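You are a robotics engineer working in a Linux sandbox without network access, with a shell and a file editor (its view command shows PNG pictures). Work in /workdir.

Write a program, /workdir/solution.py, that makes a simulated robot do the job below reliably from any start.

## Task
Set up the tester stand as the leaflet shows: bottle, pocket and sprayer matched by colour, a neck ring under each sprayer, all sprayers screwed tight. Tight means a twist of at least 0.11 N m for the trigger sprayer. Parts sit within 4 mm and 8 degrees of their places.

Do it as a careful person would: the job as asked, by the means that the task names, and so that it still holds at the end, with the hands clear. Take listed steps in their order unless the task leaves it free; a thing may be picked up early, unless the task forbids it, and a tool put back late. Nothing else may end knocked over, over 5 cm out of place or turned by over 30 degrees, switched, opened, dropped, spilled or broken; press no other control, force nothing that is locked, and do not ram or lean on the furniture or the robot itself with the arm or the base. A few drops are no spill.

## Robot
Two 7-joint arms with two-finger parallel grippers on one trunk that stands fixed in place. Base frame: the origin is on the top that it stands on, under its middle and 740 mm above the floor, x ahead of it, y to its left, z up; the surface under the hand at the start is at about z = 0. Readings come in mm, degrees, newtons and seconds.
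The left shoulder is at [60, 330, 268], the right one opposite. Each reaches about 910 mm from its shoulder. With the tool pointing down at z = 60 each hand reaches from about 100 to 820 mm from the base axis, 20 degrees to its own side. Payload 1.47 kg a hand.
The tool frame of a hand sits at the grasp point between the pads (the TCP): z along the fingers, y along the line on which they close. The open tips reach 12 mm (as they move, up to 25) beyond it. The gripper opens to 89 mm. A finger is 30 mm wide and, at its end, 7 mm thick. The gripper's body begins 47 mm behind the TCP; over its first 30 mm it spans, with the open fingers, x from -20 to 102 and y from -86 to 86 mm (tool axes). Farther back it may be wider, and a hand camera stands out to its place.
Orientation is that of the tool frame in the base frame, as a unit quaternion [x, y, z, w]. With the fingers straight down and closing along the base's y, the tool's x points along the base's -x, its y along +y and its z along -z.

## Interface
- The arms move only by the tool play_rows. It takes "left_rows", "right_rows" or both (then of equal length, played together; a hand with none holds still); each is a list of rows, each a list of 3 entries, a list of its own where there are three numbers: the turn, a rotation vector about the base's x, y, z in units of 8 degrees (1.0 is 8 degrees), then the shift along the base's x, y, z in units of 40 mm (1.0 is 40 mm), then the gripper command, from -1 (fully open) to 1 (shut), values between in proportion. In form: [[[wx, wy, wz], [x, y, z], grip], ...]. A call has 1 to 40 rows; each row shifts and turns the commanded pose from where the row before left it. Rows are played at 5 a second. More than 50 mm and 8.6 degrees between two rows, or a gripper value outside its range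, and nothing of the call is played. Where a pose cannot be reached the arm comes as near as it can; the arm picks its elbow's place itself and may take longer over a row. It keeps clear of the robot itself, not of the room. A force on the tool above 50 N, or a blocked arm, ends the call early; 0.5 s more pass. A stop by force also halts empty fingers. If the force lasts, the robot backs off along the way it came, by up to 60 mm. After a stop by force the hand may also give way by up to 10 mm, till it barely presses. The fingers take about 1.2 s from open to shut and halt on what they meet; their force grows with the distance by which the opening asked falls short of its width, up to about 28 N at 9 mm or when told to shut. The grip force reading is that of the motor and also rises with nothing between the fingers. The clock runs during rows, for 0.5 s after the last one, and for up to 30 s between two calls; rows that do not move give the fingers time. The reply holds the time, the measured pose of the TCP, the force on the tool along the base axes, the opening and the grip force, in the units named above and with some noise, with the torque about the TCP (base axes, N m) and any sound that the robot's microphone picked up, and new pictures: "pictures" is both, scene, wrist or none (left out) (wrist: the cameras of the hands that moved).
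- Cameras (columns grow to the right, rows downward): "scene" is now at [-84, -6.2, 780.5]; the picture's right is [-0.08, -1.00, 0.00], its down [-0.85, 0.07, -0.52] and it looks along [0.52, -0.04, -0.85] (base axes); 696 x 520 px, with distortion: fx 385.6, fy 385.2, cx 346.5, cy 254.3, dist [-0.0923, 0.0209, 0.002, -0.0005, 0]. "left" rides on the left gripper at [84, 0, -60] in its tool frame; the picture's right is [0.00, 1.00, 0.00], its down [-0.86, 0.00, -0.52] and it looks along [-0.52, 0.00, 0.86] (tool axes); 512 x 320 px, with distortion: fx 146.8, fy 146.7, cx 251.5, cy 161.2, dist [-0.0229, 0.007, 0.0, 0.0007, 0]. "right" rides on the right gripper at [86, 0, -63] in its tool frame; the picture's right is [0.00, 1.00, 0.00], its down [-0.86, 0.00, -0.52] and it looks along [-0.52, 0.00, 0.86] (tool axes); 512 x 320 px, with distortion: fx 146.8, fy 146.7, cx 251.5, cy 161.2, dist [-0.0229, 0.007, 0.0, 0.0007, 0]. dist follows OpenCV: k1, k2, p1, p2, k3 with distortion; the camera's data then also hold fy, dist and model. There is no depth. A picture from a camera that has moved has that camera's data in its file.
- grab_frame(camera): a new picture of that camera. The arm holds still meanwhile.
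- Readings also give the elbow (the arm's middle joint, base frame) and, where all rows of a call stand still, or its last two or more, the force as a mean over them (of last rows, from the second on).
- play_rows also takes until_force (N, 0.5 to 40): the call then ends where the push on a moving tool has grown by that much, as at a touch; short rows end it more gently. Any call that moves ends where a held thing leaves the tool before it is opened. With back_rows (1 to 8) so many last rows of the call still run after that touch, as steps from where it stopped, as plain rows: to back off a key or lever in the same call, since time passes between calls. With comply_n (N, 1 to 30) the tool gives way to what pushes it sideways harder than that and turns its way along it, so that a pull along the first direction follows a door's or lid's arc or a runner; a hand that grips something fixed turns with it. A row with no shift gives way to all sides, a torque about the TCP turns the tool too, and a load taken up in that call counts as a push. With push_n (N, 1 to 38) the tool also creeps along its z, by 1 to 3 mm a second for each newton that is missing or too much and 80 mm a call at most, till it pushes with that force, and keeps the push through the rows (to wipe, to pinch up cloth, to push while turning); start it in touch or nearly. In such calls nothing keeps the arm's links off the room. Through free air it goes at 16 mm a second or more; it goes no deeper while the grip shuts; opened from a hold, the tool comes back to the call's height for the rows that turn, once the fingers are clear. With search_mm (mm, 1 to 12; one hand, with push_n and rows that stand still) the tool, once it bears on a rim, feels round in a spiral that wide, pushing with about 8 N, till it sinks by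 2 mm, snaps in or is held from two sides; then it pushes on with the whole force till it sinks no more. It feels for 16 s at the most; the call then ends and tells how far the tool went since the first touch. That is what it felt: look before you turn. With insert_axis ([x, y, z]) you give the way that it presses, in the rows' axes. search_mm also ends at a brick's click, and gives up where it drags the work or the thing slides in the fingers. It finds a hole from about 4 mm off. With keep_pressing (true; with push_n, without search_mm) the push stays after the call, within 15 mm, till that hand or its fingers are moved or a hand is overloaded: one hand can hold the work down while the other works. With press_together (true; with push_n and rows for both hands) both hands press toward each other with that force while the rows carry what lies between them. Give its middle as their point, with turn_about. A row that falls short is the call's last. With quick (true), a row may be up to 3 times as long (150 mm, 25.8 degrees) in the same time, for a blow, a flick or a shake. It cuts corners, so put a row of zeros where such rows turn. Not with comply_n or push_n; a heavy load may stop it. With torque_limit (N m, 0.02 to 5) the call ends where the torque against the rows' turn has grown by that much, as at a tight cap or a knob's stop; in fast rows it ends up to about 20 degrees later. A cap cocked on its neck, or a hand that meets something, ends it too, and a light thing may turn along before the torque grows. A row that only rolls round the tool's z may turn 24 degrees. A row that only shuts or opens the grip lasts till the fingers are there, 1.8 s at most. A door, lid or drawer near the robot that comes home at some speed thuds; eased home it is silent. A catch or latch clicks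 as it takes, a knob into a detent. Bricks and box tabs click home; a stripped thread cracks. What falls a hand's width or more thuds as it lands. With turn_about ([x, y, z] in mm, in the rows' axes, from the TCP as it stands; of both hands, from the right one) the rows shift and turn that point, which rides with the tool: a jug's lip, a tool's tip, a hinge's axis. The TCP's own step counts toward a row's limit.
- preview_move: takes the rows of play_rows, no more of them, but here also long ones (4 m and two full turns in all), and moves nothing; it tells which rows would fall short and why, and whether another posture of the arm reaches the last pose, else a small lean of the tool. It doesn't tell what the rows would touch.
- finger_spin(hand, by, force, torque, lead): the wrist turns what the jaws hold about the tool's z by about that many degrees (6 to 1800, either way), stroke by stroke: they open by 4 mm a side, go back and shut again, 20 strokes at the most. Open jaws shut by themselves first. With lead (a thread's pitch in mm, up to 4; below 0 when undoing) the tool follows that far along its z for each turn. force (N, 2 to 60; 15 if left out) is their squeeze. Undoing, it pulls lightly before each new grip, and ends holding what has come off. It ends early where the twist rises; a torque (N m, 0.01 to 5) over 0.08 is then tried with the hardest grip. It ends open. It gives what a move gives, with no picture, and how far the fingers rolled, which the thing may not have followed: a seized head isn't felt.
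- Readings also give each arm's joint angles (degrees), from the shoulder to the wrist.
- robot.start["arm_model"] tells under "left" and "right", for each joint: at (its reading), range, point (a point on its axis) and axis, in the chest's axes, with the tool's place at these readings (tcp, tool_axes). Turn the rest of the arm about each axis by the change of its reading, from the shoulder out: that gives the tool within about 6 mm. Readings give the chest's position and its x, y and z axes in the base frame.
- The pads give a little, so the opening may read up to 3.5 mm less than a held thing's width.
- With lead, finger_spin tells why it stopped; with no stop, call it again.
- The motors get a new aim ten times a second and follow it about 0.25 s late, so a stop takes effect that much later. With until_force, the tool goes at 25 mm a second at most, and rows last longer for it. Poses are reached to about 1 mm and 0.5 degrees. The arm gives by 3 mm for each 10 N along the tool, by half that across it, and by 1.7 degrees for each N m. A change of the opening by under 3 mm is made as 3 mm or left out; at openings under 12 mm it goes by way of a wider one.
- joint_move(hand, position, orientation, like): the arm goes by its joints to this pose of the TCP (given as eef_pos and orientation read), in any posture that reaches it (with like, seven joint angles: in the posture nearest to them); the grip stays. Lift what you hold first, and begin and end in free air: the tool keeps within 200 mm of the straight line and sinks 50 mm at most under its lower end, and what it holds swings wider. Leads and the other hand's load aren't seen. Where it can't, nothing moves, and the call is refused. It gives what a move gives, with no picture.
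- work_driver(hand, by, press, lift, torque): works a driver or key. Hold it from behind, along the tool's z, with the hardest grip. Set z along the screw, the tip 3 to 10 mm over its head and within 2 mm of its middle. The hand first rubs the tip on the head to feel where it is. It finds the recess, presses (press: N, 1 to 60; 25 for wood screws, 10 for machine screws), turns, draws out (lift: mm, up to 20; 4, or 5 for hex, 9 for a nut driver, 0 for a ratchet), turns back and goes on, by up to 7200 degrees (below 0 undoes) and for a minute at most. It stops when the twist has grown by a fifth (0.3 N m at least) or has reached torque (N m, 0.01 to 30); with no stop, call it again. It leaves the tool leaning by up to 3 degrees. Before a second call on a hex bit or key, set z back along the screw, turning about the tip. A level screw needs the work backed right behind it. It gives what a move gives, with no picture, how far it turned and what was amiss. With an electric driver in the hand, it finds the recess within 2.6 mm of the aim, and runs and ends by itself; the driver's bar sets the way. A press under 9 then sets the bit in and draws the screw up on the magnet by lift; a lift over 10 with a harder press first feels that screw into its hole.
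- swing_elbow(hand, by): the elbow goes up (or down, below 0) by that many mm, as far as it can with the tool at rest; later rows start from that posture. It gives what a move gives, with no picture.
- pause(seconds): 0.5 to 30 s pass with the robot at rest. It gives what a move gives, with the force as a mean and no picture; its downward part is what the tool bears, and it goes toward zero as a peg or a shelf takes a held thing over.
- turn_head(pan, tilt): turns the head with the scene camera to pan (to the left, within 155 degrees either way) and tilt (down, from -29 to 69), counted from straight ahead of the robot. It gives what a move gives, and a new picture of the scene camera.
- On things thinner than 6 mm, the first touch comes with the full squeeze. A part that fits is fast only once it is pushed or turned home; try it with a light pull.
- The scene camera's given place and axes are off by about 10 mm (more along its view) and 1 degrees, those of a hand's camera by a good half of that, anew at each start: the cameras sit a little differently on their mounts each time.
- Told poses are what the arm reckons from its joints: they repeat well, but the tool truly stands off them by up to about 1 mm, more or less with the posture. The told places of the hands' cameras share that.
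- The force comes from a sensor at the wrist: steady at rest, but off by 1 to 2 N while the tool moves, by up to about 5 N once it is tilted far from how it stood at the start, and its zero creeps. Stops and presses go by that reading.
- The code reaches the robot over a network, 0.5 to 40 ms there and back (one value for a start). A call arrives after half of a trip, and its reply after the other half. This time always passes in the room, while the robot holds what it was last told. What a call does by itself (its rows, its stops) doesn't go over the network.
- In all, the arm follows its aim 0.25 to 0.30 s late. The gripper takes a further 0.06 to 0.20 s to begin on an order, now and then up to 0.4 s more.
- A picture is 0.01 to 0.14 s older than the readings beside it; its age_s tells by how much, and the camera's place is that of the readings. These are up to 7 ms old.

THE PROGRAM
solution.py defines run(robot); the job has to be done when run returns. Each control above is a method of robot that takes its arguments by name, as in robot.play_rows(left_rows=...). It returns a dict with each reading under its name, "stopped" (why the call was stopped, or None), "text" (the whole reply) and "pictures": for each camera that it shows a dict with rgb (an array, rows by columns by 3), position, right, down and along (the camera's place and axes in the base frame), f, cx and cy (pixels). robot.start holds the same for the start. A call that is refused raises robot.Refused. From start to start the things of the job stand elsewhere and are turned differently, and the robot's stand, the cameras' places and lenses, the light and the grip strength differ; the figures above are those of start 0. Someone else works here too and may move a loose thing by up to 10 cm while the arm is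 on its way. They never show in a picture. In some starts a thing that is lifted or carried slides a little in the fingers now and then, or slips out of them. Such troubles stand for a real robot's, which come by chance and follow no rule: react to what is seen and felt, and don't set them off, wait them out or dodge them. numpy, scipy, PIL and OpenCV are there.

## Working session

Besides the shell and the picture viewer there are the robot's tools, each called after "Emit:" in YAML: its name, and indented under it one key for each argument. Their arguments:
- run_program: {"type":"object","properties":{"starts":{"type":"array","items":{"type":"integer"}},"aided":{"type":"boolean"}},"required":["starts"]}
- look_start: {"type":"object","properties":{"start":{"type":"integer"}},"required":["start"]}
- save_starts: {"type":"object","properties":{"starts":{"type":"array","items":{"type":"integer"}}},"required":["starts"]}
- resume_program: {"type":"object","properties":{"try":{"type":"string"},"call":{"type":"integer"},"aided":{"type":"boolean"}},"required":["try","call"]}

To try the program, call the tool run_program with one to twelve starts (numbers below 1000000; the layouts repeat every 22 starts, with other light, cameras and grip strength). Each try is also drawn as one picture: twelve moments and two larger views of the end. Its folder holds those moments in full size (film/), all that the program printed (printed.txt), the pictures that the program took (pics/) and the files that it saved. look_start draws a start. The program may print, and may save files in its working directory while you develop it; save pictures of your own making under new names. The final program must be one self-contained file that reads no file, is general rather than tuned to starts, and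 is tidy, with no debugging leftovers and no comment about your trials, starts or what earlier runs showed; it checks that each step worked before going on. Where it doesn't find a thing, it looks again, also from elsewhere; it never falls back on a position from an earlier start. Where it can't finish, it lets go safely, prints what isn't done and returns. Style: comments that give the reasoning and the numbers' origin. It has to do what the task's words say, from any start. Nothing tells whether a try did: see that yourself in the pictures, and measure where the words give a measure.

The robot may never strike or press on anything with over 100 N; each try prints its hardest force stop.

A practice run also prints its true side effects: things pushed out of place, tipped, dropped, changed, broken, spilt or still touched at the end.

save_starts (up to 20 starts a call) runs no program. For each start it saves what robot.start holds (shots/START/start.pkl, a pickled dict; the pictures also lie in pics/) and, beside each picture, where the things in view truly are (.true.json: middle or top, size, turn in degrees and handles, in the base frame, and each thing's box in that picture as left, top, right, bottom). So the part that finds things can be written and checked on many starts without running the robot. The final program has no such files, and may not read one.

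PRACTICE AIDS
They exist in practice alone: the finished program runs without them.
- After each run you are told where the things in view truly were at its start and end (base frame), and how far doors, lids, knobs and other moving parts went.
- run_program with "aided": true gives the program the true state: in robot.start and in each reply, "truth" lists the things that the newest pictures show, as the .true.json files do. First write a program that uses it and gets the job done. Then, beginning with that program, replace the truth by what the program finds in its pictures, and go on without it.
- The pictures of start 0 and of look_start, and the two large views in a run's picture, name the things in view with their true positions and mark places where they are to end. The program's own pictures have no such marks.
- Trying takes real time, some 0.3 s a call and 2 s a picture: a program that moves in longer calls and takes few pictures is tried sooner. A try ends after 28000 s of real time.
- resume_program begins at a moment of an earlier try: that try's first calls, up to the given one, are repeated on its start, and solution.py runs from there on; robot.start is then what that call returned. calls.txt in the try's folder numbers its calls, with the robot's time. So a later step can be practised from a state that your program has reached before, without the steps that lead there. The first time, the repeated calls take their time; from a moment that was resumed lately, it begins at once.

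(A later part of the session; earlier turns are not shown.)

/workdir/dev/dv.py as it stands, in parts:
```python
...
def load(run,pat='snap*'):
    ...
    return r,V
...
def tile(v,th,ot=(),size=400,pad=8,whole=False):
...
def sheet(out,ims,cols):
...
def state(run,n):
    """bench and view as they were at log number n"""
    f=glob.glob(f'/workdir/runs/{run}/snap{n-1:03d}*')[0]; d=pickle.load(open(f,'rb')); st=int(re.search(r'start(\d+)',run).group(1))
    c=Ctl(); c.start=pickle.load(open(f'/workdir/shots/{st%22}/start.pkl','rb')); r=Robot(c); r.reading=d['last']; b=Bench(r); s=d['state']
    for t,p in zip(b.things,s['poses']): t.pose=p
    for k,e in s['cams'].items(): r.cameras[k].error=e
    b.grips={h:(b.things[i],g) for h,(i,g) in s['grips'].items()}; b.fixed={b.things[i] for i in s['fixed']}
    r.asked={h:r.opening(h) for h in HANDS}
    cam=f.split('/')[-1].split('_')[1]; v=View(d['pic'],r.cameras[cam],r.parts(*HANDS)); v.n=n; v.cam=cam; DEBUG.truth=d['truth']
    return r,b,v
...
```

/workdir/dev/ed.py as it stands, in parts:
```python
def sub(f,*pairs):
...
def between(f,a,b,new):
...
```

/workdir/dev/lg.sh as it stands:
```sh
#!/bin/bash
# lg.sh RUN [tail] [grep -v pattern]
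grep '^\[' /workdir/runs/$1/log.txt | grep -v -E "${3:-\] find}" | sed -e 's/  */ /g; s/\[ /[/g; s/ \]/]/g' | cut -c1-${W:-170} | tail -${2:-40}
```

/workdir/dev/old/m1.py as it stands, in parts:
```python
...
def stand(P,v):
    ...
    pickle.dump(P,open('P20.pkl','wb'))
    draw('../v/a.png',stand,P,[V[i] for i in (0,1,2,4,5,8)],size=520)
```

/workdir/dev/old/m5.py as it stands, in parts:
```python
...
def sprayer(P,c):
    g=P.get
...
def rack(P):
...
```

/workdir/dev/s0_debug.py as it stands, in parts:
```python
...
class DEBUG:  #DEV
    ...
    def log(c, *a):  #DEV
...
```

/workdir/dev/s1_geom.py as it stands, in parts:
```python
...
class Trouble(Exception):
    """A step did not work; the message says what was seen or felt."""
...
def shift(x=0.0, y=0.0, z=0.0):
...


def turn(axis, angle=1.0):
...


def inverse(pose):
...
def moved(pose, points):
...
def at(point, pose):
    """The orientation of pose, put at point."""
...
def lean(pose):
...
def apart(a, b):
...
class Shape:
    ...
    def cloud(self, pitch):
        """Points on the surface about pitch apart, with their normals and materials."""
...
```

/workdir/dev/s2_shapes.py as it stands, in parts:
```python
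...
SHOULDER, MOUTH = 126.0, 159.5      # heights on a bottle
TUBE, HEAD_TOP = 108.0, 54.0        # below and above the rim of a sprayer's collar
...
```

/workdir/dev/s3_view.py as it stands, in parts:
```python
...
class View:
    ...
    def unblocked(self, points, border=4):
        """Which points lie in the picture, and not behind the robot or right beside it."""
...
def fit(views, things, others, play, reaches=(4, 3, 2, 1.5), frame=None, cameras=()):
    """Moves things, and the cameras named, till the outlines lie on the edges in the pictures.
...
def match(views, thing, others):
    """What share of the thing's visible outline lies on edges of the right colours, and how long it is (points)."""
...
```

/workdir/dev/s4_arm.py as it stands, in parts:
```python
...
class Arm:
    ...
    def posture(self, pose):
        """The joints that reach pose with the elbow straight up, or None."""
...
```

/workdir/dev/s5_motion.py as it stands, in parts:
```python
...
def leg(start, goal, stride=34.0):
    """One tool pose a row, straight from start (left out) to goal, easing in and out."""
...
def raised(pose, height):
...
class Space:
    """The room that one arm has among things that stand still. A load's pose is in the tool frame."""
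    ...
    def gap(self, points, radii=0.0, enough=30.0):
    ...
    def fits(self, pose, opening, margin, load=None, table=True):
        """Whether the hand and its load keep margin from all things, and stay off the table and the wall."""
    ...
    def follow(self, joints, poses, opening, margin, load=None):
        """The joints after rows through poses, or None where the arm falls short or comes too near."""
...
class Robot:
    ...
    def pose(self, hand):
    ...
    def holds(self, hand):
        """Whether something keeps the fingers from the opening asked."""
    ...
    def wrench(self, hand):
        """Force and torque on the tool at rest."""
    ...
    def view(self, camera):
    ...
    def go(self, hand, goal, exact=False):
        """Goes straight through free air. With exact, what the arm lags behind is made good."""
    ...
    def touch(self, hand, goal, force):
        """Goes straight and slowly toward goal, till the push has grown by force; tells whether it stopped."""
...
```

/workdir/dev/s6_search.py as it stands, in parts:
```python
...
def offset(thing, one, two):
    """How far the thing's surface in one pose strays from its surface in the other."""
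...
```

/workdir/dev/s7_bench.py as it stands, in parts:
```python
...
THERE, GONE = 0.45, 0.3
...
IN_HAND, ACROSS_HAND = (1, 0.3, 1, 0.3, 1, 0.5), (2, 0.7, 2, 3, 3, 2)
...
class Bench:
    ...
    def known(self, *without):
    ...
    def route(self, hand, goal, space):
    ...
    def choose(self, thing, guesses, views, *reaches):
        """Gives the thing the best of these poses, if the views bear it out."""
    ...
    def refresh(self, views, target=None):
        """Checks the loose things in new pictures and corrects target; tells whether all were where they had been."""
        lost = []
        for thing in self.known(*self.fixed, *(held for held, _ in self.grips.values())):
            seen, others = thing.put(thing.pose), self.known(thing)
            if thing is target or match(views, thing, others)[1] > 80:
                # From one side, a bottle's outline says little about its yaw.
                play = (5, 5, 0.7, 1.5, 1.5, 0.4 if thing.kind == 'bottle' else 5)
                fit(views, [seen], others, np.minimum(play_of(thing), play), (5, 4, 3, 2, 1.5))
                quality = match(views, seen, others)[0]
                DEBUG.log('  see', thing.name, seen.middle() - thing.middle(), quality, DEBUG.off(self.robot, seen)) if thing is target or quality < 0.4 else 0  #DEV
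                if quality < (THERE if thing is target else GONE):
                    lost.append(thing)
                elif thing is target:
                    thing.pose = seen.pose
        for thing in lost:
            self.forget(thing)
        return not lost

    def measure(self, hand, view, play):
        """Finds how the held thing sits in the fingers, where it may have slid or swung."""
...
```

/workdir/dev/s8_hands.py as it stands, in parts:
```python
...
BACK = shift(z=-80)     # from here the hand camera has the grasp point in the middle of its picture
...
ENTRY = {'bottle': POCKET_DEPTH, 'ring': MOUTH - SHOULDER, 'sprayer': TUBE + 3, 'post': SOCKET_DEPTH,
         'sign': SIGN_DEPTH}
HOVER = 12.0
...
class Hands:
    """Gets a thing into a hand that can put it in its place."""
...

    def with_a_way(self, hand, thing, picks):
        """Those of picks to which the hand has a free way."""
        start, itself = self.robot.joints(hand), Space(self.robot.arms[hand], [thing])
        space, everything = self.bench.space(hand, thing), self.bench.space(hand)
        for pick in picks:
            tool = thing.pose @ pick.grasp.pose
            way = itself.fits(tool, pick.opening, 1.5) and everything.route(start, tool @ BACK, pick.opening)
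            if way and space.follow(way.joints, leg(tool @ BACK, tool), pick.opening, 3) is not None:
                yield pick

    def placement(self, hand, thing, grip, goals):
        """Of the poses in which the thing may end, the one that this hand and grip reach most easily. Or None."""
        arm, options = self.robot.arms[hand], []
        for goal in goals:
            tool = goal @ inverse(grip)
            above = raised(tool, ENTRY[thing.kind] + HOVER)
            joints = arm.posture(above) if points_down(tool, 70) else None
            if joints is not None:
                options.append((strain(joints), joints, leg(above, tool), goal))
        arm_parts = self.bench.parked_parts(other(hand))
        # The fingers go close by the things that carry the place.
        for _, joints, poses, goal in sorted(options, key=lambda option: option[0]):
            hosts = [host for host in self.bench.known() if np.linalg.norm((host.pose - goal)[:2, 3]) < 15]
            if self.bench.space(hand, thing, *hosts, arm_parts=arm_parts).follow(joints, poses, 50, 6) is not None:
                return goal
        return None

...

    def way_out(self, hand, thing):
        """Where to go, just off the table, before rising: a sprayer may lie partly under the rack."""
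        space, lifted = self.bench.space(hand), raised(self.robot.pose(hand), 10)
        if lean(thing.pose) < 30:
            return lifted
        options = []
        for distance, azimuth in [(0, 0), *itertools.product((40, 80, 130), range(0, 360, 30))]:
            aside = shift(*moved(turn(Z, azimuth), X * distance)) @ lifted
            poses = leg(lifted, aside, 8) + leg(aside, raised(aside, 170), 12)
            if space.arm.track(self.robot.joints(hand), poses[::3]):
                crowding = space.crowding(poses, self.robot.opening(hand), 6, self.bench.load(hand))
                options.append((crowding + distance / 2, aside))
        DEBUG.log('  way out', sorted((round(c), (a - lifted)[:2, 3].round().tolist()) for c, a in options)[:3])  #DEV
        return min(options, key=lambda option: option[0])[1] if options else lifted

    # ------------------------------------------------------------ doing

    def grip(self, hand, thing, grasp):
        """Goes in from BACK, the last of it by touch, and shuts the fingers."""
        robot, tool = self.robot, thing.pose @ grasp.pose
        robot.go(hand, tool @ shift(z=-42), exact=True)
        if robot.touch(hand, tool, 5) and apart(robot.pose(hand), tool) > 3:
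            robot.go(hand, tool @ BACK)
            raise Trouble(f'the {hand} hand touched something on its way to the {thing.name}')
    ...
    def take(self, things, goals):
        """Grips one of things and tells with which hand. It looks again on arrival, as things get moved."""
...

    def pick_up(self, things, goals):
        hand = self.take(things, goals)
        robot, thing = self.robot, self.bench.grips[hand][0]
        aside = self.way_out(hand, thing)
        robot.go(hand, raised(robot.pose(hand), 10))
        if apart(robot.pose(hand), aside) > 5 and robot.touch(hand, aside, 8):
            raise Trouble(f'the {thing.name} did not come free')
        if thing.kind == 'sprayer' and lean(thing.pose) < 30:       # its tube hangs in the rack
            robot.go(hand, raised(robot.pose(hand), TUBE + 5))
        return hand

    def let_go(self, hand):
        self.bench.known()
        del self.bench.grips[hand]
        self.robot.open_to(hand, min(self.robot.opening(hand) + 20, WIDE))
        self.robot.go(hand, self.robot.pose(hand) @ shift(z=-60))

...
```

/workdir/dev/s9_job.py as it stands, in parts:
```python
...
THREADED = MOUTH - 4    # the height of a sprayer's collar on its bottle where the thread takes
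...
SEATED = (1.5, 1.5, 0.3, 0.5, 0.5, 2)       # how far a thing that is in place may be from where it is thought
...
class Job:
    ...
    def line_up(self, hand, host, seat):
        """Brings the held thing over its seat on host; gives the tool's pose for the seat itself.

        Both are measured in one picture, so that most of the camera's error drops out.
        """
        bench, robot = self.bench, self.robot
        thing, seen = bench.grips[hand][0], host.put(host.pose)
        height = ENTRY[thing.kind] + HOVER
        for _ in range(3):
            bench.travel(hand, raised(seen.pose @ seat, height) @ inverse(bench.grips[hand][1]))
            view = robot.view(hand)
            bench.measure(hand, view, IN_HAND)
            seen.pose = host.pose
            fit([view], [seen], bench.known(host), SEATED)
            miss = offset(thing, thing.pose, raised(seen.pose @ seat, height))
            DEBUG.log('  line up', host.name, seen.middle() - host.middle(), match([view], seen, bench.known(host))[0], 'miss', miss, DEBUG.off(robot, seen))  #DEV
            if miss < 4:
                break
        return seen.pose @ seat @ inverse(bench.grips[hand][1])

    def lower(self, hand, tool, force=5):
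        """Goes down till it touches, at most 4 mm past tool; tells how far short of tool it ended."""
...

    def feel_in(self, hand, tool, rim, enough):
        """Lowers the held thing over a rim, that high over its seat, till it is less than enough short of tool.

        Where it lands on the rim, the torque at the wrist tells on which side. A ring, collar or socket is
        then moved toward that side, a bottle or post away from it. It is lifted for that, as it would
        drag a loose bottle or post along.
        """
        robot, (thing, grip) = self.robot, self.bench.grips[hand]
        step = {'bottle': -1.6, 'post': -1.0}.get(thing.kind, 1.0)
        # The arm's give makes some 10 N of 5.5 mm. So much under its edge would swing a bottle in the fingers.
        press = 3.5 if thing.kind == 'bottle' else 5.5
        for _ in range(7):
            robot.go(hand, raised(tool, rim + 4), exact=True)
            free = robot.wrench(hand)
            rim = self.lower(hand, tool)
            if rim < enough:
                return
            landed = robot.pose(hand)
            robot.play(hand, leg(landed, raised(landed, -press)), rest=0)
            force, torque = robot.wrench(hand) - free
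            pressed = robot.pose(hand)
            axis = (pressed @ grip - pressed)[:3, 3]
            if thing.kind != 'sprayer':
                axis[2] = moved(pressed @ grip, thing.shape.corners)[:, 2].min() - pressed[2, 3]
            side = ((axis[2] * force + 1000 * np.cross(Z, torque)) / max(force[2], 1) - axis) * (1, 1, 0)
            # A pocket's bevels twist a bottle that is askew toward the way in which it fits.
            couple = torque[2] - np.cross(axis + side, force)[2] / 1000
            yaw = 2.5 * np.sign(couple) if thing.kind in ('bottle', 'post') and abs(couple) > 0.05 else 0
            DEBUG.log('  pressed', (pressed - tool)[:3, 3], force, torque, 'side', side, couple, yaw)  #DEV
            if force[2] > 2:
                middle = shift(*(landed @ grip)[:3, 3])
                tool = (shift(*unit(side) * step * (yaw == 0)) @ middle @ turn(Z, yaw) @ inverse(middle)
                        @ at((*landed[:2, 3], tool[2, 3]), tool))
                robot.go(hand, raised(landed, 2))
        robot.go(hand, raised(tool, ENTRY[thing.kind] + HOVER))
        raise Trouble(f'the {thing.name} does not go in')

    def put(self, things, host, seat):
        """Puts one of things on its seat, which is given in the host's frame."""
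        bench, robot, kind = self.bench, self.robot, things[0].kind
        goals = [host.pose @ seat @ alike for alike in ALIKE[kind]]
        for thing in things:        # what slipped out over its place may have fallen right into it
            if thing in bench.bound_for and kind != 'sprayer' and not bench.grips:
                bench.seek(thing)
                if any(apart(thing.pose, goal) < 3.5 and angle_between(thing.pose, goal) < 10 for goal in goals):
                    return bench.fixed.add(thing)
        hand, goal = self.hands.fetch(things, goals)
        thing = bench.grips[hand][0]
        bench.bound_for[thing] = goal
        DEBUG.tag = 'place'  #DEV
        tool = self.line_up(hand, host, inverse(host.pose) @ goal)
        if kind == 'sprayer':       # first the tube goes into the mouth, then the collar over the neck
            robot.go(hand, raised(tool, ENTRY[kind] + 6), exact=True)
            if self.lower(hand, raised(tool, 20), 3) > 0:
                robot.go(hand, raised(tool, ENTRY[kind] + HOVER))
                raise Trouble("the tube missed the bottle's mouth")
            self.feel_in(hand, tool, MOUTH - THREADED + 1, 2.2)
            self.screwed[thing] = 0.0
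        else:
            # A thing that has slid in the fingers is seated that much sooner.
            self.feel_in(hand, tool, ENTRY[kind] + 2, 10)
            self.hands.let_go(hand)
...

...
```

```bash
cd /workdir/dev; W=190 ./lg.sh 018_start10 400 NOTHING | awk '/pick green sprayer/{f=1} f' | head -44
```

```text
[45 1020s] pick green sprayer left [566.5 108. 34.5] tilt 5 26.20 0.64
[46 1036s] see green sprayer [-0.63 -0.15 -0.13] 0.80 off [-1. 0.6 1.7]
[46 1041s] gripped green sprayer 4.00 [0. 0.3 -0.1] [0.27 0.56 -0.74]
[46 1045s] way out [(0, [0.0, 0.0]), (20, [-40.0, 0.0]), (20, [-35.0, -20.0])]
[46 1049s] hand over green sprayer [350. -59.5 212.8]
[47 1061s] held green sprayer [1.25 -0.53 0.88] [0.11 -0.84 -0.6] 0.77 1 off [-0.3 1.4 0.9] off [-0. -0. 1.]
[47 1071s] gripped green sprayer 26.00 [-0.1 -0.4 -3.] [-0.78 -0.2 0.61]
[48 1089s] held green sprayer [-0.09 0.19 0.12] [-0.08 0.12 -0.2] 0.72 1 off [-0. 0.2 1.2] off [-0.1 -0.1 1.]
[48 1089s] line up green bottle [-0.04 -0.42 0.] 0.70 miss 1.55 off [-0.2 0.1 -0.2]
[48 1098s] lowered [0.2 0.6 -3.3] [-0.3 -0.1 -0.4]
[48 1106s] lowered [-0.2 0.3 7.6] [-0.2 -0.1 -0.4]
[48 1113s] pressed [-0. -0.1 3.4] [-0.59 0.4 2.68] [0. 0.16 -0.01] side [-46.5 -6.4 0.] 0.01 0
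[48 1127s] lowered [-0.2 -0.4 3.1] [-1. -0.2 0.5]
[48 1135s] pressed [0.3 0.2 3.] [-0.4 -1.2 9.] [-0.15 0.19 -0.] side [-17.8 -9.2 0.] -0.02 0
[48 1151s] lowered [0.7 -0. 3.3] [-0.1 0.2 0.3]
[48 1160s] pressed [1.6 0.1 3.2] [0. -0.9 8.] [-0.18 0.1 0.] side [-11.2 -16.4 0.] -0.01 0
[48 1183s] lowered [-0.2 0.7 3.3] [1. 1.4 0.3]
[48 1194s] pressed [0.8 0.9 3.] [-0.5 -0.4 9.] [-0.17 0.26 0.01] side [-24.9 -16.5 0.] 0.01 0
[48 1218s] lowered [0. 0.5 3.4] [1. 0.3 0.1]
[48 1229s] pressed [0.1 0.4 3.3] [-0.8 -0.4 8.8] [-0.32 0.28 -0.] side [-26.1 -34. 0.] 0.01 0
[48 1246s] lowered [0.5 0.5 3.3] [1.4 0. -0.1]
[48 1254s] pressed [0.6 0.6 3.2] [-0.9 -0.6 8.] [-0.32 0.29 0.01] side [-29.3 -35.7 0.] 0.02 0
[48 1268s] lowered [0.1 -0.2 3.7] [1.6 0.8 -0.1]
[48 1276s] pressed [0. 0.2 3.5] [-1. -0.5 8.] [-0.28 0.3 -0.01] side [-29.2 -31.7 0.] 0.01 0
[48 1283s] TROUBLE the green sprayer tight on its bottle - the green sprayer does not go in t 1057.10
[49 1289s] back off right [25.7 10.2 64.3] 0.08
[50 1300s] held green sprayer [-0.31 0.23 2.66] [0. 0.17 -0.08] 0.47 17 off [-1.1 -0.8 3.3] off [-1.3 -1. 0.6]
[50 1300s] line up green bottle [-0.09 -0.91 0.] 0.00 miss 3.11 off [-0.2 -117.4 -0.2]
[50 1312s] lowered [-0.6 0.2 9.1] [-0.8 -0.1 -0.5]
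[50 1315s] TROUBLE the green sprayer tight on its bottle - the tube missed the bottle's mouth t 1077.30
[52 1324s] held green sprayer [0.06 0.02 0.17] [0. 0.26 -0.01] 0.52 17 off [-1.5 -0.6 0.6] off [-1.3 -0.7 0.4]
[52 1324s] line up green bottle [-0.33 0.26 0.01] 0.00 miss 2.70 off [-0.5 -116.2 -0.2]
[52 1335s] lowered [-0. 0.3 9.4] [-0.5 -0.3 -0.4]
[52 1339s] TROUBLE the green sprayer tight on its bottle - the tube missed the bottle's mouth t 1091.50
[54 1349s] held green sprayer [0.21 0.15 0.27] [-0.01 0.21 0.01] 0.55 17 off [-1. -0.8 0.5] off [-0.7 -0.9 0.2]
[54 1349s] line up green bottle [-0.32 -0.14 0.] 0.00 miss 0.64 off [-0.5 -116.6 -0.2]
[54 1360s] lowered [-0.3 0.3 9.4] [0.2 -0.1 -0.8]
[54 1364s] TROUBLE the green sprayer tight on its bottle - the tube missed the bottle's mouth t 1106.90
[56 1373s] held green sprayer [-0.24 0.04 -0.07] [0. -0.06 0.01] 0.57 17 off [-1.3 -0. -0.] off [-1.6 -0.1 0.1]
[56 1373s] line up green bottle [-0.41 -0.53 0.01] 0.00 miss 1.71 off [-0.6 -117. -0.2]
[56 1385s] lowered [-0.9 0. 7.] [-0.5 -0.2 -0.3]
[56 1389s] TROUBLE the green sprayer tight on its bottle - the tube missed the bottle's mouth t 1122.40
[58 1398s] held green sprayer [-0.36 0.1 -0.07] [-0. -0.1 -0.04] 0.56 17 off [-1. -1. 0.1] off [-1.5 -1.1 0.2]
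[58 1398s] line up green bottle [-0.38 0.09 0.01] 0.00 miss 0.71 off [-0.5 -116.4 -0.2]
```

```bash
cd /workdir/dev; export OMP_NUM_THREADS=1; python - <<'E'
import pickle,glob,numpy as np
for run in ('018_start10','018_start7'):
  out=[]
  for f in sorted(glob.glob(f'/workdir/runs/{run}/snap*'))[15:52]:
    d=pickle.load(open(f,'rb')); n=f.split('/')[-1][4:-4].split('_')
    if n[1]!='scene': out.append(f"{n[0][1:]}{n[2][:2]} {d['last'].get(n[1]+'_mean force',d['last'][n[1]+'_ft_force'])[2]:.1f}")
  print(run,' | '.join(out))
E
python - <<'E'
import sys; sys.path.insert(0,'/workdir/dev')
from dv import *
ims=[]
for n in (48,50):
    r,b,v=state('018_start10',n); ims.append(tile(v,[b.bottles['green'],b.sprayers['green']],size=500,pad=15))
sheet('/workdir/v/a.png',ims,2)
E
```

```text
018_start10 15pi -0.1 | 16pl -0.4 | 17ch -0.1 | 18pi -0.4 | 19pl -0.5 | 20ch 0.0 | 21pi 0.0 | 22pl -0.4 | 23ch -0.1 | 24pi -0.3 | 25pl -0.4 | 26ch -0.1 | 27pi 0.2 | 28pl -1.1 | 29ch -1.0 | 30pi 0.2 | 31pl -0.7 | 32ch -0.6 | 33pi -0.3 | 34pl -0.2 | 35ch 0.0 | 36pi -0.4 | 37pl -0.5 | 38ch -0.3 | 39pi 0.0 | 40pl -0.3 | 41ch -0.2 | 42pi -0.3 | 43pl -0.5 | 44ch -0.1 | 45pi -0.0 | 46ov -3.2 | 47pl -0.6 | 49pl -0.8 | 51pl -0.9
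018_start7 15pi -0.3 | 16pl -0.0 | 17ch 0.0 | 18pi 0.1 | 19pl -0.2 | 20ch 0.1 | 21pi 0.1 | 22pl -0.2 | 23ch 0.1 | 24pi 0.1 | 25pl -0.4 | 26ch 0.1 | 27pi -0.4 | 28pl -0.3 | 29ch -0.2 | 30pi -0.4 | 31pl -0.3 | 32ch -0.1 | 33pi -0.9 | 34pl -0.1 | 35ch -0.1 | 36pi -1.0 | 37pl -0.2 | 38ch -0.0 | 39pi -0.4 | 40pl -0.6 | 41ch 0.1 | 42pi -0.1 | 43pl -0.3 | 44pl -0.3 | 45ch 0.2 | 46pi -0.5 | 47ov -0.4 | 48pl -0.6 | 49ch -0.4 | 50pi 0.2 | 51pl -0.2
```

View /workdir/v/a.png

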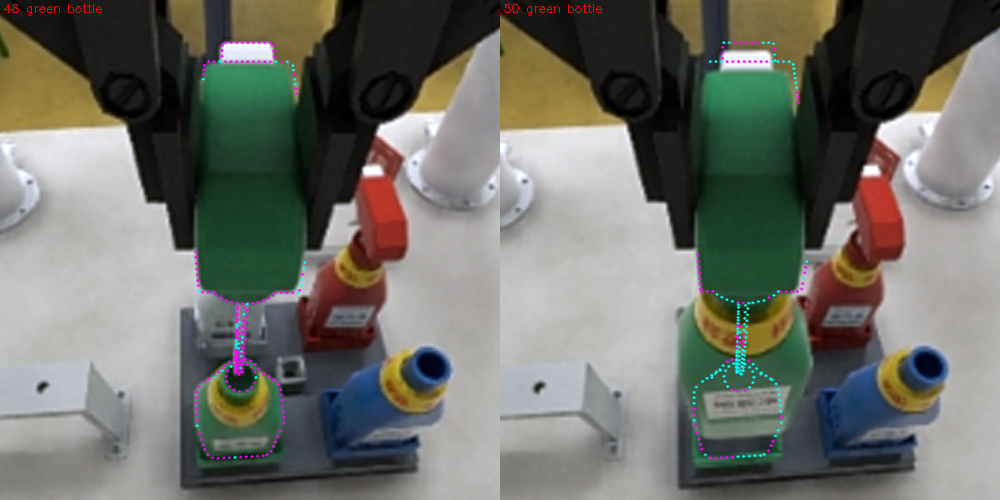

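```bash
cd /workdir/dev; export OMP_NUM_THREADS=1; cat s3_view.py | sed -n 1,232p
```

```text
from s1_geom import *  #DEV

# ---------------------------------------------------------------- pictures

def features(colours):
    """Chromaticity, which shading leaves alone, and a little brightness for the grey things."""
    total = colours.sum(-1, keepdims=True)
    return np.concatenate([(colours - total / 3) / (total + 0.25), 0.06 * total], -1)


EXPECTED = features(np.array(list(LOOKS.values())))
FAR = 1e4


def hues(colours):
    """The clear colour that each of colours has, as a material; grey, white and black count as table."""
    vivid = [MATERIAL[name] for name in ('red', 'green', 'blue', 'yellow')]
    along = features(colours)[:, :3] @ unit(EXPECTED[vivid, :3]).T
    return np.where(along.max(1) > 0.09, np.take(vivid, along.argmax(1)), MATERIAL['table'])


class Camera:
    """Holds what a camera's told pose is off by, as a pose in the camera's own frame."""

    def __init__(self):
        self.error = np.eye(4)


class View:
    """One picture, with the parts of the robot that were about when it was taken."""

    def __init__(self, picture, camera, robot_parts):
        axes = np.array([picture['right'], picture['down'], picture['along']], float).T
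        self.told = shift(*picture['position'])
        self.told[:3, :3] = Rotation.from_matrix(axes).as_matrix()
        self.camera, self.robot_parts = camera, robot_parts
        self.lens = np.array([[picture['f'], 0, picture['cx']], [0, picture['fy'], picture['cy']], [0, 0, 1.0]])
        self.distortion = np.array(picture['dist'], float)
        self.size = np.array(picture['rgb'].shape[1::-1])
        self.mask = self.masked_at = None
        rgb = picture['rgb'].astype(np.float32)
        self.image = rgb / self.table_colour(rgb)
        # Most of a picture is smooth, so the smaller steps between pixels three apart are grain.
        smooth = cv2.blur(self.image, (1, 3))
        self.grain = np.percentile(np.linalg.norm(smooth[:, 3:] - smooth[:, :-3], axis=2), 25)

    @property
    def pose(self):
        return self.told @ self.camera.error

    @property
    def eye(self):
        return self.pose[:3, 3]

    def project(self, points):
        pose = self.pose
        local = (np.asarray(points, float) - pose[:3, 3]) @ pose[:3, :3]
        # Points behind the lens are pushed far out of the picture.
        x, y = (np.where(local[..., 2] > 1, np.clip(local[..., k] / np.maximum(local[..., 2], 1), -3, 3), 3)
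                for k in (0, 1))
        k1, k2, p1, p2, k3 = self.distortion
        r = x * x + y * y
        gain = 1 + r * (k1 + r * (k2 + r * k3))
        bent = np.stack([x * gain + 2 * p1 * x * y + p2 * (r + 2 * x * x),
                         y * gain + p1 * (r + 2 * y * y) + 2 * p2 * x * y], -1)
        return bent * self.lens.diagonal()[:2] + self.lens[:2, 2]

    def rays(self, pixels):
        flat = cv2.undistortPoints(np.asarray(pixels, float).reshape(-1, 1, 2), self.lens, self.distortion)
        return unit(np.c_[flat[:, 0], np.ones(len(flat))] @ self.pose[:3, :3].T)

    def depths(self, things):
        """How far off these things are at each pixel, with a rim of 2 px; worked out at every third pixel."""
        columns, rows = (np.arange(1, size + 1, 3) for size in self.size)
        rays = self.rays(np.stack(np.meshgrid(columns, rows), -1))
        depth = np.minimum(cast(self.eye, rays, things)[0], FAR).reshape(len(rows), -1)
        depth = cv2.erode(np.kron(depth, np.ones((3, 3))), np.ones((5, 5), np.uint8))
        return depth[:self.size[1], :self.size[0]]

    def robot_depths(self):
        """Worked out anew when the camera has been corrected by much."""
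        if self.masked_at is None or np.abs(self.camera.error - self.masked_at).max() > 0.7:
            self.masked_at, self.mask = self.camera.error, self.depths(self.robot_parts)
        return self.mask

    def unblocked(self, points, border=4):
        """Which points lie in the picture, and not behind the robot or right beside it."""
        pixels = self.project(points)
        u, v = np.clip(np.round(pixels), 0, self.size - 1).astype(int).T
        return (np.all((pixels >= border) & (pixels <= self.size - 1 - border), 1)
                & (self.robot_depths()[v, u] > np.linalg.norm(points - self.eye, axis=1) + 20))

    def table_colour(self, rgb):
        """The table fills most of the work area and is brighter than most of what lies on it."""
        grid = np.stack(np.meshgrid(np.arange(0, 620, 10.0), np.arange(-600, 700, 10.0), [0.0]), -1).reshape(-1, 3)
        u, v = self.project(grid[self.unblocked(grid)]).astype(int).T
        colours = rgb[v, u] if len(u) > 200 else rgb.reshape(-1, 3)
        low, high = np.percentile(colours.sum(1), (45, 85))
        return np.median(colours[(colours.sum(1) >= low) & (colours.sum(1) <= high)], 0)

    def outline(self, thing, others):
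        """Visible points on the thing's edges where two materials meet, about 2 px apart.

        Gives the points, their pixels, the edges' normals there and the colour step expected along those.
        """
        shape, eye = thing.shape, self.eye
        front = ((moved(inverse(thing.pose), eye) - shape.centres) * shape.normals).sum(1) > 0
        a, b = front[shape.edges[:, 2]], front[shape.edges[:, 3]]
        edges = shape.edges[(a != b) | (a & b & shape.creased)]
        start, end = (moved(thing.pose, shape.corners[edges[:, k]]) for k in (0, 1))
        length = np.minimum(np.linalg.norm(self.project(start) - self.project(end), axis=1), 200)
        total = np.cumsum(length)
        along = np.arange(1.0, total[-1] if len(total) else 0, 2.0)
        edge = np.searchsorted(total, along)
        points = end[edge] + (start[edge] - end[edge]) * ((total[edge] - along) / length[edge])[:, None]
        keep = self.unblocked(points)
        points, edge = points[keep], edge[keep]
        distance = np.linalg.norm(points - eye, axis=1)
        ray, direction = unit(points - eye), unit(end[edge] - start[edge])
        aside = unit(np.cross(ray, direction)) / self.lens[0, 0]
        depth, material = cast(eye, unit(np.vstack([ray, ray - aside, ray + aside])), [thing, *others])
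        material = material.reshape(3, -1)
        keep = ((depth[:len(ray)] > distance - 1.5) & (material[1] != material[2])
                & np.all(material[1:] < MATERIAL['print'], 0))
        pixels = self.project(points)
        tangent = unit(self.project(points + 0.1 * direction) - pixels)
        normal = np.c_[-tangent[:, 1], tangent[:, 0]]
        normal *= np.sign(((self.project(points + aside * distance[:, None]) - pixels) * normal).sum(1))[:, None]
        return points[keep], pixels[keep], normal[keep], (EXPECTED[material[2]] - EXPECTED[material[1]])[keep]

    def colours_agree(self, thing, others):
        """For the visible points of the thing's main material: whether the picture has the right hue there."""
        points, normals, materials = thing.shape.cloud(4.0)
        main = np.bincount(materials).argmax()
        points = moved(thing.pose, points)[(materials == main)
                                           & ((unit(moved(inverse(thing.pose), self.eye) - points) * normals).sum(1) > 0.4)]
        points = points[self.unblocked(points)][::1 + len(points) // 150]
        depth, material = cast(self.eye, unit(points - self.eye), [thing, *others])
        visible = (material == main) & (depth > np.linalg.norm(points - self.eye, axis=1) - 1.5)
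        u, v = np.round(self.project(points[visible])).astype(int).T
        return hues(self.image[v, u]) == hues(np.array(list(LOOKS.values()))[[main]])

    def find_edges(self, pixels, normal, expected, reach):
        """Along each normal, the offset of the likeliest edge within reach, and how much it is worth (0..1)."""
        offsets = np.arange(-reach - 1.5, reach + 1.6, 0.25)
        line = pixels[:, None] + normal[:, None] * offsets[:, None]
        profile = 0
        for step in (-1, 0, 1):
            spots = (line + step * normal[:, None, ::-1] * (1, -1)).astype(np.float32)
            profile += cv2.remap(self.image, spots, None, cv2.INTER_CUBIC, borderMode=cv2.BORDER_REPLICATE) / 3
        profile = np.maximum(profile, 0)
        slope = np.linalg.norm(profile[:, 8:-4] - profile[:, 4:-8], axis=2)
        change = features(profile[:, 12:]) - features(profile[:, :-12])
        # Shade and sheen wash colours out, so an edge of other colours than expected still counts for a part.
        agreement = np.clip((unit(change) * unit(expected)[:, None]).sum(2), 0.65, 1) ** 2
        # Pale things are lighter or darker than the table as the light falls, so any step will do.
        agreement[np.linalg.norm(expected, axis=1) < 0.04] = 0.7
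        offsets = offsets[6:-6]
        peak = np.zeros(slope.shape, bool)
        peak[:, 1:-1] = (slope[:, 1:-1] >= slope[:, :-2]) & (slope[:, 1:-1] > slope[:, 2:])
        score = peak * np.sqrt(slope) * agreement * np.exp(-(offsets / reach) ** 2)
        row, best = np.arange(len(score)), np.clip(score.argmax(1), 1, len(offsets) - 2)
        before, top, after = (slope[row, best + k] for k in (-1, 0, 1))
        fine = np.clip(0.5 * (before - after) / np.minimum(before - 2 * top + after, -1e-6), -1, 1)
        step = np.linalg.norm(profile[row, best + 12] - profile[row, best], axis=1)
        worth = ramp(step, 0.02 + 1.5 * self.grain, 0.09 + 3 * self.grain) * ramp(agreement[row, best], 0, 0.6)
        return offsets[best] + 0.25 * fine, worth * (score[row, best] > 0)


# How far a fit may move a thing: (mm along, degrees about) the axes of the frame that it is given in.
STANDING = (30, 30, 1e-3, 1e-3, 1e-3, 20)
LYING = (30, 30, 1.5, 3, 3, 20)
FIXED = (1e-3,) * 6
CAMERA_PLAY = (10, 10, 10, 1, 1, 1)
# Neighbouring edge points share their errors, so each counts as if it were this uncertain (px).
EDGE_NOISE = 1.5


def fit(views, things, others, play, reaches=(4, 3, 2, 1.5), frame=None, cameras=()):
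    """Moves things, and the cameras named, till the outlines lie on the edges in the pictures.

    The play is counted in frame, or else about each thing's middle. Each round looks for edges within
    one of reaches (px).
    """
    spread = np.concatenate([play] * len(things) + [CAMERA_PLAY] * len(cameras))
    moved_by, stiffness = np.zeros(len(spread)), np.diag(spread ** -2.0)
    for reach in reaches:
        frames = [shift(*thing.middle()) if frame is None else frame for thing in things]
        rates, offsets, worths = [np.zeros((0, len(spread)))], [[]], [[]]
        for view, (index, thing) in itertools.product(views, enumerate(things)):
            points, pixels, normal, expected = view.outline(thing, [*things[:index], *things[index + 1:], *others])
            if len(points) == 0:
                continue
            offset, worth = view.find_edges(pixels, normal, expected, reach)
            slope = np.stack([((view.project(points + 0.1 * axis) - pixels) * normal).sum(1) / 0.1
                              for axis in (X, Y, Z)], 1)
            rate = np.zeros((len(points), len(spread) // 6, 6))
            rate[:, index] = motion_rates(slope, points, frames[index])
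            if view.camera in cameras:
                rate[:, len(things) + cameras.index(view.camera)] = -motion_rates(slope, points, view.pose)
            rates.append(rate.reshape(len(points), -1))
            offsets.append(offset)
            worths.append(worth)
        rates, offsets, worths = np.vstack(rates), np.concatenate(offsets), np.concatenate(worths)
        step = np.zeros(len(spread))
        for softness in (1.0, 0.6, 0.4, 0.3, 0.3):     # edges that disagree with the rest lose their weight
            weight = worths / (1 + ((offsets - rates @ step) / (softness * reach)) ** 2) / EDGE_NOISE ** 2
            known = (rates.T * weight) @ rates + stiffness
            step = np.linalg.solve(known, (rates.T * weight) @ offsets - stiffness @ moved_by)
        moved_by += step
        step = step.reshape(-1, 6)
        for thing, axes, part in zip(things, frames, step):
            thing.pose = axes @ twist(part) @ inverse(axes) @ thing.pose
        for camera, part in zip(cameras, step[len(things):]):
            camera.error = camera.error @ twist(part)


def motion_rates(slope, points, frame):
    """How fast edges move in the picture as their points shift along and turn about the frame's axes."""
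    return np.c_[slope @ frame[:3, :3], np.radians(np.cross(points - frame[:3, 3], slope) @ frame[:3, :3])]


def match(views, thing, others):
    """What share of the thing's visible outline lies on edges of the right colours, and how long it is (points)."""
    good = [[]]
    for view in views:
        _, pixels, normal, expected = view.outline(thing, others)
        if len(pixels):
            offset, worth = view.find_edges(pixels, normal, expected, 2)
            good.append(worth * np.exp(-(offset / 1.2) ** 2))
    good, hue = np.concatenate(good), np.concatenate([[True], *(view.colours_agree(thing, others) for view in views)])
    return float(good.sum() / (len(good) + 10) * ramp(hue.mean(), 0.2, 0.7)), len(good)
```

```bash
cd /workdir/dev; export OMP_NUM_THREADS=1; python - <<'E'
from dv import *
ims=[]
r0,b0,_=state('018_start3',30); good=b0.sprayers['green'].pose
for n,c in ((31,'green'),(38,'green'),(45,'green'),(56,'blue')):
    r,b,v=state('018_start3',n); s=b.sprayers[c].put(b0.sprayers[c].pose); ot=b.known(b.sprayers[c])
    print(n,match([v],s,ot),r.pose('right')[:3,3]); ims.append(tile(v,[s],ot,size=400,pad=25))
sheet('../v/a.png',ims,4)
E
```

```text
31 (0.2926182187501855, 417) [ 258.1 -228.   101.4]
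38 (0.6111642191261466, 372) [  83.5 -490.2  101.4]
45 (0.49314398809146104, 93) [ 431.2 -320.4  256.5]
56 (0.31841507941264774, 158) [ 436.8 -253.5  256.4]
```

View /workdir/v/a.png

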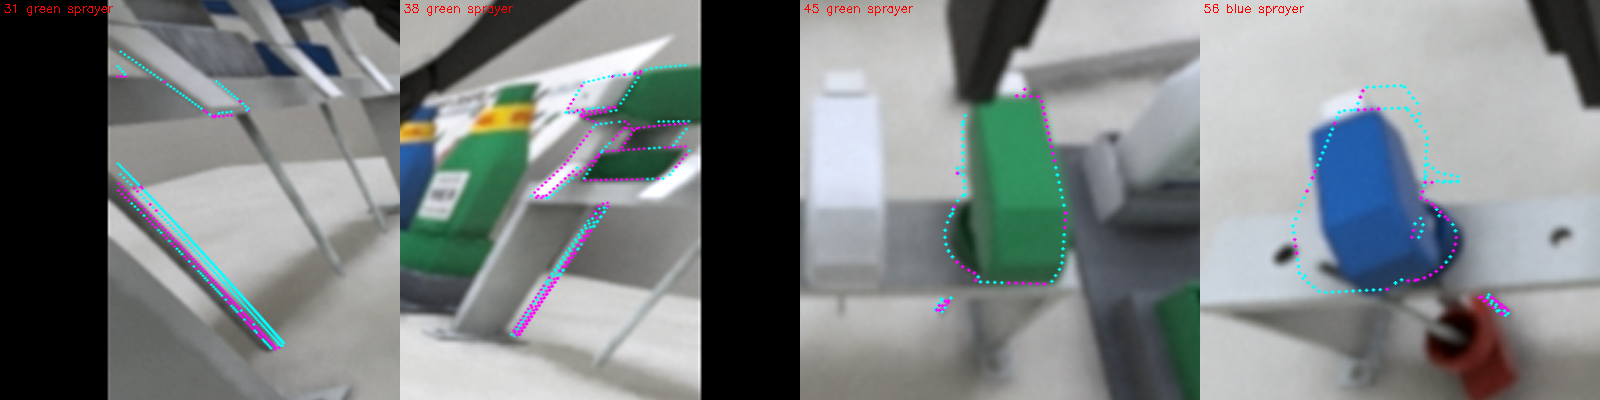

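```bash
cd /workdir/dev; mkdir -p old/v3; cp s?_*.py old/v3/; python - <<'E'
from ed import *
sub('s7_bench.py',('''            if thing is target or match(views, thing, others)[1] > 80:
''','''            whole = any(view.unblocked(thing.points()).mean() > 0.8 for view in views)
            if thing is target or (whole and match(views, thing, others)[1] > 80):
'''))
between('s8_hands.py','    def with_a_way(','    def placement(','''    def way_out(self, hand, thing, grasp):
        """The shifts by which the gripped thing comes free, or None: a sprayer may lie partly under the rack."""
        if lean(thing.pose) < 30:       # an upright sprayer's tube hangs in the rack
            return [Z * (TUBE + 15 if thing.kind == 'sprayer' else 10)]
        space, lifted = self.bench.space(hand, thing), raised(thing.pose @ grasp.pose, 10)
        joints, points = space.arm.posture(lifted), moved(inverse(grasp.pose), thing.shape.cloud(4.0)[0])
        for distance, azimuth in [(0, 0), *itertools.product((25, 55, 90, 140), range(0, 360, 20))]:
            aside = moved(turn(Z, azimuth), X * distance)
            corner = shift(*aside) @ lifted
            poses = leg(lifted, corner, 5) + leg(corner, raised(corner, 130), 5)
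            # It may lie against something, so its first 10 mm do not count.
            if (all(space.gap(moved(pose, points), enough=4) > 3.5 for pose in poses if apart(pose, lifted) > 10)
                    and joints is not None and space.follow(joints, poses[::3], grasp.width, 3) is not None):
                return [Z * 10, aside, Z * 130] if distance else [Z * 140]
        return None

    def with_a_way(self, hand, thing, picks):
        """Those of picks with a free way there and out again."""
        start, itself = self.robot.joints(hand), Space(self.robot.arms[hand], [thing])
        space, everything = self.bench.space(hand, thing), self.bench.space(hand)
        for pick in picks:
            tool = thing.pose @ pick.grasp.pose
            way = (itself.fits(tool, pick.opening, 1.5) and self.way_out(hand, thing, pick.grasp)
                   and everything.route(start, tool @ BACK, pick.opening))
            if way and space.follow(way.joints, leg(tool @ BACK, tool), pick.opening, 3) is not None:
                yield pick

''')
s=open('s8_hands.py').read()
a=s.rindex('    def way_out('); b=s.index('    # ------------------------------------------------------------ doing')
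s=s[:a]+s[b:]; open('s8_hands.py','w').write(s)
between('s8_hands.py','    def pick_up(','    def let_go(','''    def pick_up(self, things, goals):
        """Lifts one of things by touch, and puts it back if it catches on something. Tells with which hand."""
        hand = self.take(things, goals)
        robot, thing, way = self.robot, self.bench.grips[hand][0], []
        for step in self.way_out(hand, thing, self.grasp) or [Z * 140]:
            DEBUG.log('  way out', step) if not step[2] else 0  #DEV
            way.append(robot.pose(hand))
            if robot.touch(hand, shift(*step) @ way[-1], 8):
                if robot.holds(hand):
                    for pose in reversed(way):
                        robot.touch(hand, pose, 5)
                    self.let_go(hand)
                raise Trouble(f'the {thing.name} did not come free')
        return hand

''')
E
cat ed.py; grep -n "def points" -A4 s1_geom.py; grep -n "def cloud" -A22 s1_geom.py
export OMP_NUM_THREADS=1; python - <<'E'
from dv import *
for run,n,c in (('018_start3',47,'red'),('018_start7',46,'green'),('018_start10',45,'green')):
    r,b,v=state(run,n); H=Hands(b); s=b.sprayers[c]; t=time.time()
    goal=at(moved(b.bottles[c].pose,Z*THREADED),b.stand.pose)
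    th,p=H.choose([s],[goal]); print(run,p.hand,(s.pose@p.grasp.pose)[:3,3],p.grasp.width,p.grasp.cost,180-lean(s.pose@p.grasp.pose),H.way_out(p.hand,s,p.grasp),'%.1f s'%(time.time()-t))
E
```

```text
def sub(f,*pairs):
    s=open(f).read()
    for a,b in pairs:
        assert s.count(a)==1,(f,a,s.count(a))
        s=s.replace(a,b)
    open(f,'w').write(s)
def between(f,a,b,new):
    s=open(f).read(); i=s.index(a); j=s.index(b,i) if b else len(s)
    open(f,'w').write(s[:i]+new+s[j:])
225:    def points(self, pitch=None):
226-        """Points all over its surface; large smooth things, which are given a wide berth, get fewer."""
227-        pitch = pitch or (12.0 if self.kind in ('arm', 'mast', 'leaflet') else 4.0)
228-        return moved(self.pose, self.shape.cloud(pitch)[0])
229-
181:    def cloud(self, pitch):
182-        """Points on the surface about pitch apart, with their normals and materials."""
183-        if pitch not in self.clouds:
184-            points, face = [], []
185-            for index, (a, b, c, d) in enumerate(self.quads):
186-                s, t = (np.linspace(0, 1, 2 + int(max(np.linalg.norm(one), np.linalg.norm(two)) / pitch))
187-                        for one, two in ((b - a, c - d), (d - a, c - b)))
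188-                s, t = (grid.reshape(-1, 1) for grid in np.meshgrid(s, t))
189-                points.append((a + (b - a) * s) * (1 - t) + (d + (c - d) * s) * t)
190-                face += [index] * len(s)
191-            points, face = np.vstack(points), np.array(face)
192-            keep = np.unique(np.round(points / pitch), axis=0, return_index=True)[1]
193-            self.clouds[pitch] = points[keep], self.normals[face[keep]], self.material[face[keep]]
194-        return self.clouds[pitch]
195-
196-    def hit(self, eye, rays):
197-        """How far each unit ray from eye goes to the surface, and the material that it meets."""
198-        depth, material = np.full(len(rays), np.inf), np.zeros(len(rays), int)
199-        to_middle = self.middle - eye
200-        beyond = to_middle @ to_middle - self.radius ** 2
201-        near = np.flatnonzero(rays @ to_middle > (math.sqrt(beyond) if beyond > 0 else -np.inf))
202-        height = ((self.centres - eye) * self.normals).sum(1)
203-        front = np.flatnonzero(height < 0)
018_start3 right [ 362.9 -528.5   34.1] 76 9.333333333333334 17.486600667827048 [array([ 0.,  0., 10.]), array([-55.,   0.,   0.]), array([  0.,   0., 130.])] 14.4 s
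018_start7 right [ 517.2 -159.8   30.6] 4.2 3.5833333333333335 27.11701075084821 [array([  0.,   0., 140.])] 9.0 s
018_start10 left [566.5 108.   34.5] 4.2 0.64 4.907202002798698 [array([  0.,   0., 140.])] 6.0 s
```

```bash
cd /workdir/dev; export OMP_NUM_THREADS=1; python - <<'E'
from dv import *
for n in (50,52,54):
    r,b,v=state('018_start10',n); s=b.sprayers['green']; b.measure('left',v,IN_HAND); b.known(); bot=b.bottles['green']
    ring=min(b.rings,key=lambda x:apart(x.pose,raised(bot.pose,SHOULDER)))
    up=at(s.pose[:3,3]-THREADED*Z,bot.pose); out=[]
    for dz in (0,-10,-18,-25,18):
        g=[bot.put(raised(up,dz)),ring.put(raised(up,dz+SHOULDER))]; ot=b.known(bot,ring)
        fit([v],g,ot,(2,2,1,1,1,2)); out.append((dz,[round(match([v],t,ot+[u])[0],2) for t,u in (g,g[::-1])],[match([v],t,ot+[u])[1] for t,u in (g,g[::-1])]))
    print(n,out)
E
```

```text
Traceback (most recent call last):
  File "<stdin>", line 3, in <module>
  File "/workdir/dev/s7_bench.py", line 282, in measure
    thing, grip = self.grips[hand]
                  ~~~~~~~~~~^^^^^^
KeyError: 'left'
```

```bash
cd /workdir/dev; export OMP_NUM_THREADS=1; python - <<'E'
from dv import *
for n in (50,52,54):
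    r,b,v=state('018_start10',n); s=b.sprayers['green']; b.measure(v.cam,v,IN_HAND); b.known(); bot=b.bottles['green']
    ring=min(b.rings,key=lambda x:apart(x.pose,raised(bot.pose,SHOULDER)))
    up=at(s.pose[:3,3]-THREADED*Z,bot.pose); out=[]
    for dz in (0,-10,-18,-25,18):
        g=[bot.put(raised(up,dz)),ring.put(raised(up,dz+SHOULDER))]; ot=b.known(bot,ring)
        fit([v],g,ot,(2,2,1,1,1,2)); out.append((dz,[round(match([v],t,ot+[u])[0],2) for t,u in (g,g[::-1])],[match([v],t,ot+[u])[1] for t,u in (g,g[::-1])]))
    print(n,out)
E
rm -f log.txt
```

```text
Traceback (most recent call last):
  File "<stdin>", line 3, in <module>
  File "/workdir/dev/s7_bench.py", line 295, in measure
    raise Trouble(f'the {thing.name} is not to be seen in the {hand} hand')
s1_geom.Trouble: the green sprayer is not to be seen in the right hand
```

```bash
cd /workdir/dev; export OMP_NUM_THREADS=1; sed -i "s/    r.asked={h:r.opening(h) for h in HANDS}/    r.asked=dict(s['asked'])/" dv.py; python - <<'E'
from dv import *
for n in (50,52,54):
    r,b,v=state('018_start10',n); s=b.sprayers['green']; b.measure(v.cam,v,IN_HAND); b.known(); bot=b.bottles['green']
    ring=min(b.rings,key=lambda x:apart(x.pose,raised(bot.pose,SHOULDER)))
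    up=at(s.pose[:3,3]-THREADED*Z,bot.pose); out=[]
    for dz in (0,-10,-18,-25,18):
        g=[bot.put(raised(up,dz)),ring.put(raised(up,dz+SHOULDER))]; ot=b.known(bot,ring)
        fit([v],g,ot,(2,2,1,1,1,2)); out.append((dz,[round(match([v],t,ot+[u])[0],2) for t,u in (g,g[::-1])],[match([v],t,ot+[u])[1] for t,u in (g,g[::-1])]))
    print(n,out)
E
rm -f log.txt
```

```text
50 [(0, [0.7, 0.71], [96, 51]), (-10, [0.59, 0.58], [95, 54]), (-18, [0.46, 0.65], [68, 41]), (-25, [0.32, 0.12], [90, 60]), (18, [0.2, 0.45], [80, 35])]
52 [(0, [0.71, 0.71], [97, 49]), (-10, [0.61, 0.58], [95, 51]), (-18, [0.45, 0.6], [79, 47]), (-25, [0.36, 0.42], [84, 52]), (18, [0.19, 0.41], [98, 33])]
54 [(0, [0.69, 0.74], [99, 50]), (-10, [0.57, 0.6], [94, 52]), (-18, [0.5, 0.59], [69, 41]), (-25, [0.43, 0.13], [97, 59]), (18, [0.22, 0.4], [100, 33])]
```

```bash
cd /workdir/dev; grep -n "class Thing" -A16 s1_geom.py; python - <<'E'
from ed import *
sub('s9_job.py',('''            miss = offset(thing, thing.pose, raised(seen.pose @ seat, height))
''','''            if match([view], seen, bench.known(host))[0] < GONE / 2:
                raise Trouble(f'the {host.name} is not to be seen under the {thing.name}')
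            miss = offset(thing, thing.pose, raised(seen.pose @ seat, height))
'''),
('''    def feel_in(self, hand, tool, rim, enough):
''','''    def has_caught(self, hand, sprayer):
        """Whether the held sprayer has taken the thread: then a lift of less than a pocket's depth takes the bottle along."""
        bench, robot, lift = self.bench, self.robot, 24
        bottle, landed, qualities = bench.bottles[sprayer.colour], robot.pose(hand), []
        robot.touch(hand, raised(landed, lift), 8)
        view = robot.view(hand)
        others = [thing for thing in bench.known(bottle) if thing.kind != 'ring']
        for height in (0, lift):
            seen = bottle.put(raised(bottle.pose, height))
            fit([view], [seen], others, SEATED)
            qualities.append(match([view], seen, others)[0])
        DEBUG.log('  caught?', np.array(qualities))  #DEV
        self.lower(hand, landed)
        return qualities[1] > qualities[0]

    def feel_in(self, hand, tool, rim, enough):
'''),
('''        for _ in range(7):
            robot.go(hand, raised(tool, rim + 4), exact=True)
            free = robot.wrench(hand)
            rim = self.lower(hand, tool)
            if rim < enough:
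                return
''','''        for attempt in itertools.count():
            robot.go(hand, raised(tool, rim + 4), exact=True)
            free = robot.wrench(hand)
            rim = self.lower(hand, tool)
            # A sprayer that has slid in the fingers takes the thread sooner than reckoned.
            if rim < enough or (attempt and thing.kind == 'sprayer' and self.has_caught(hand, thing)):
                return
            if attempt == 7:
                robot.go(hand, raised(tool, ENTRY[thing.kind] + HOVER))
                raise Trouble(f'the {thing.name} does not go in')
'''),
('''                robot.go(hand, raised(landed, 2))
        robot.go(hand, raised(tool, ENTRY[thing.kind] + HOVER))
        raise Trouble(f'the {thing.name} does not go in')
''','''                robot.go(hand, raised(landed, 2))
'''),
('''            self.screwed[thing] = 0.0
''','''            held = robot.pose(hand) @ bench.grips[hand][1]
            bench.grips[hand] = thing, inverse(robot.pose(hand)) @ raised(held, (goal - held)[2, 3])
            self.screwed[thing] = 0.0
'''))
E
grep -n "colour" s1_geom.py | head; python build.py resume 018_start3 47
```

```text
216:class Thing:
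217-    def __init__(self, kind, shape, pose=None, colour=None):
218-        self.kind, self.shape, self.pose, self.colour = kind, shape, pose, colour
219-        self.name = f'{colour} {kind}' if colour in COLOURS and kind != 'sign' else kind
220-
221-    def put(self, pose):
222-        """The same thing at another pose."""
223-        return Thing(self.kind, self.shape, pose, self.colour)
224-
225-    def points(self, pitch=None):
226-        """Points all over its surface; large smooth things, which are given a wide berth, get fewer."""
227-        pitch = pitch or (12.0 if self.kind in ('arm', 'mast', 'leaflet') else 4.0)
228-        return moved(self.pose, self.shape.cloud(pitch)[0])
229-
230-    def middle(self):
231-        return moved(self.pose, self.shape.middle)
232-
99:# How the materials look, as (red, green, blue) over the table's own colour in that picture.
217:    def __init__(self, kind, shape, pose=None, colour=None):
218:        self.kind, self.shape, self.pose, self.colour = kind, shape, pose, colour
219:        self.name = f'{colour} {kind}' if colour in COLOURS and kind != 'sign' else kind
223:        return Thing(self.kind, self.shape, pose, self.colour)
resume at call ['417']
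2029 lines
```

```bash
cd /workdir/dev; python build.py
```

```text
2027 lines
```

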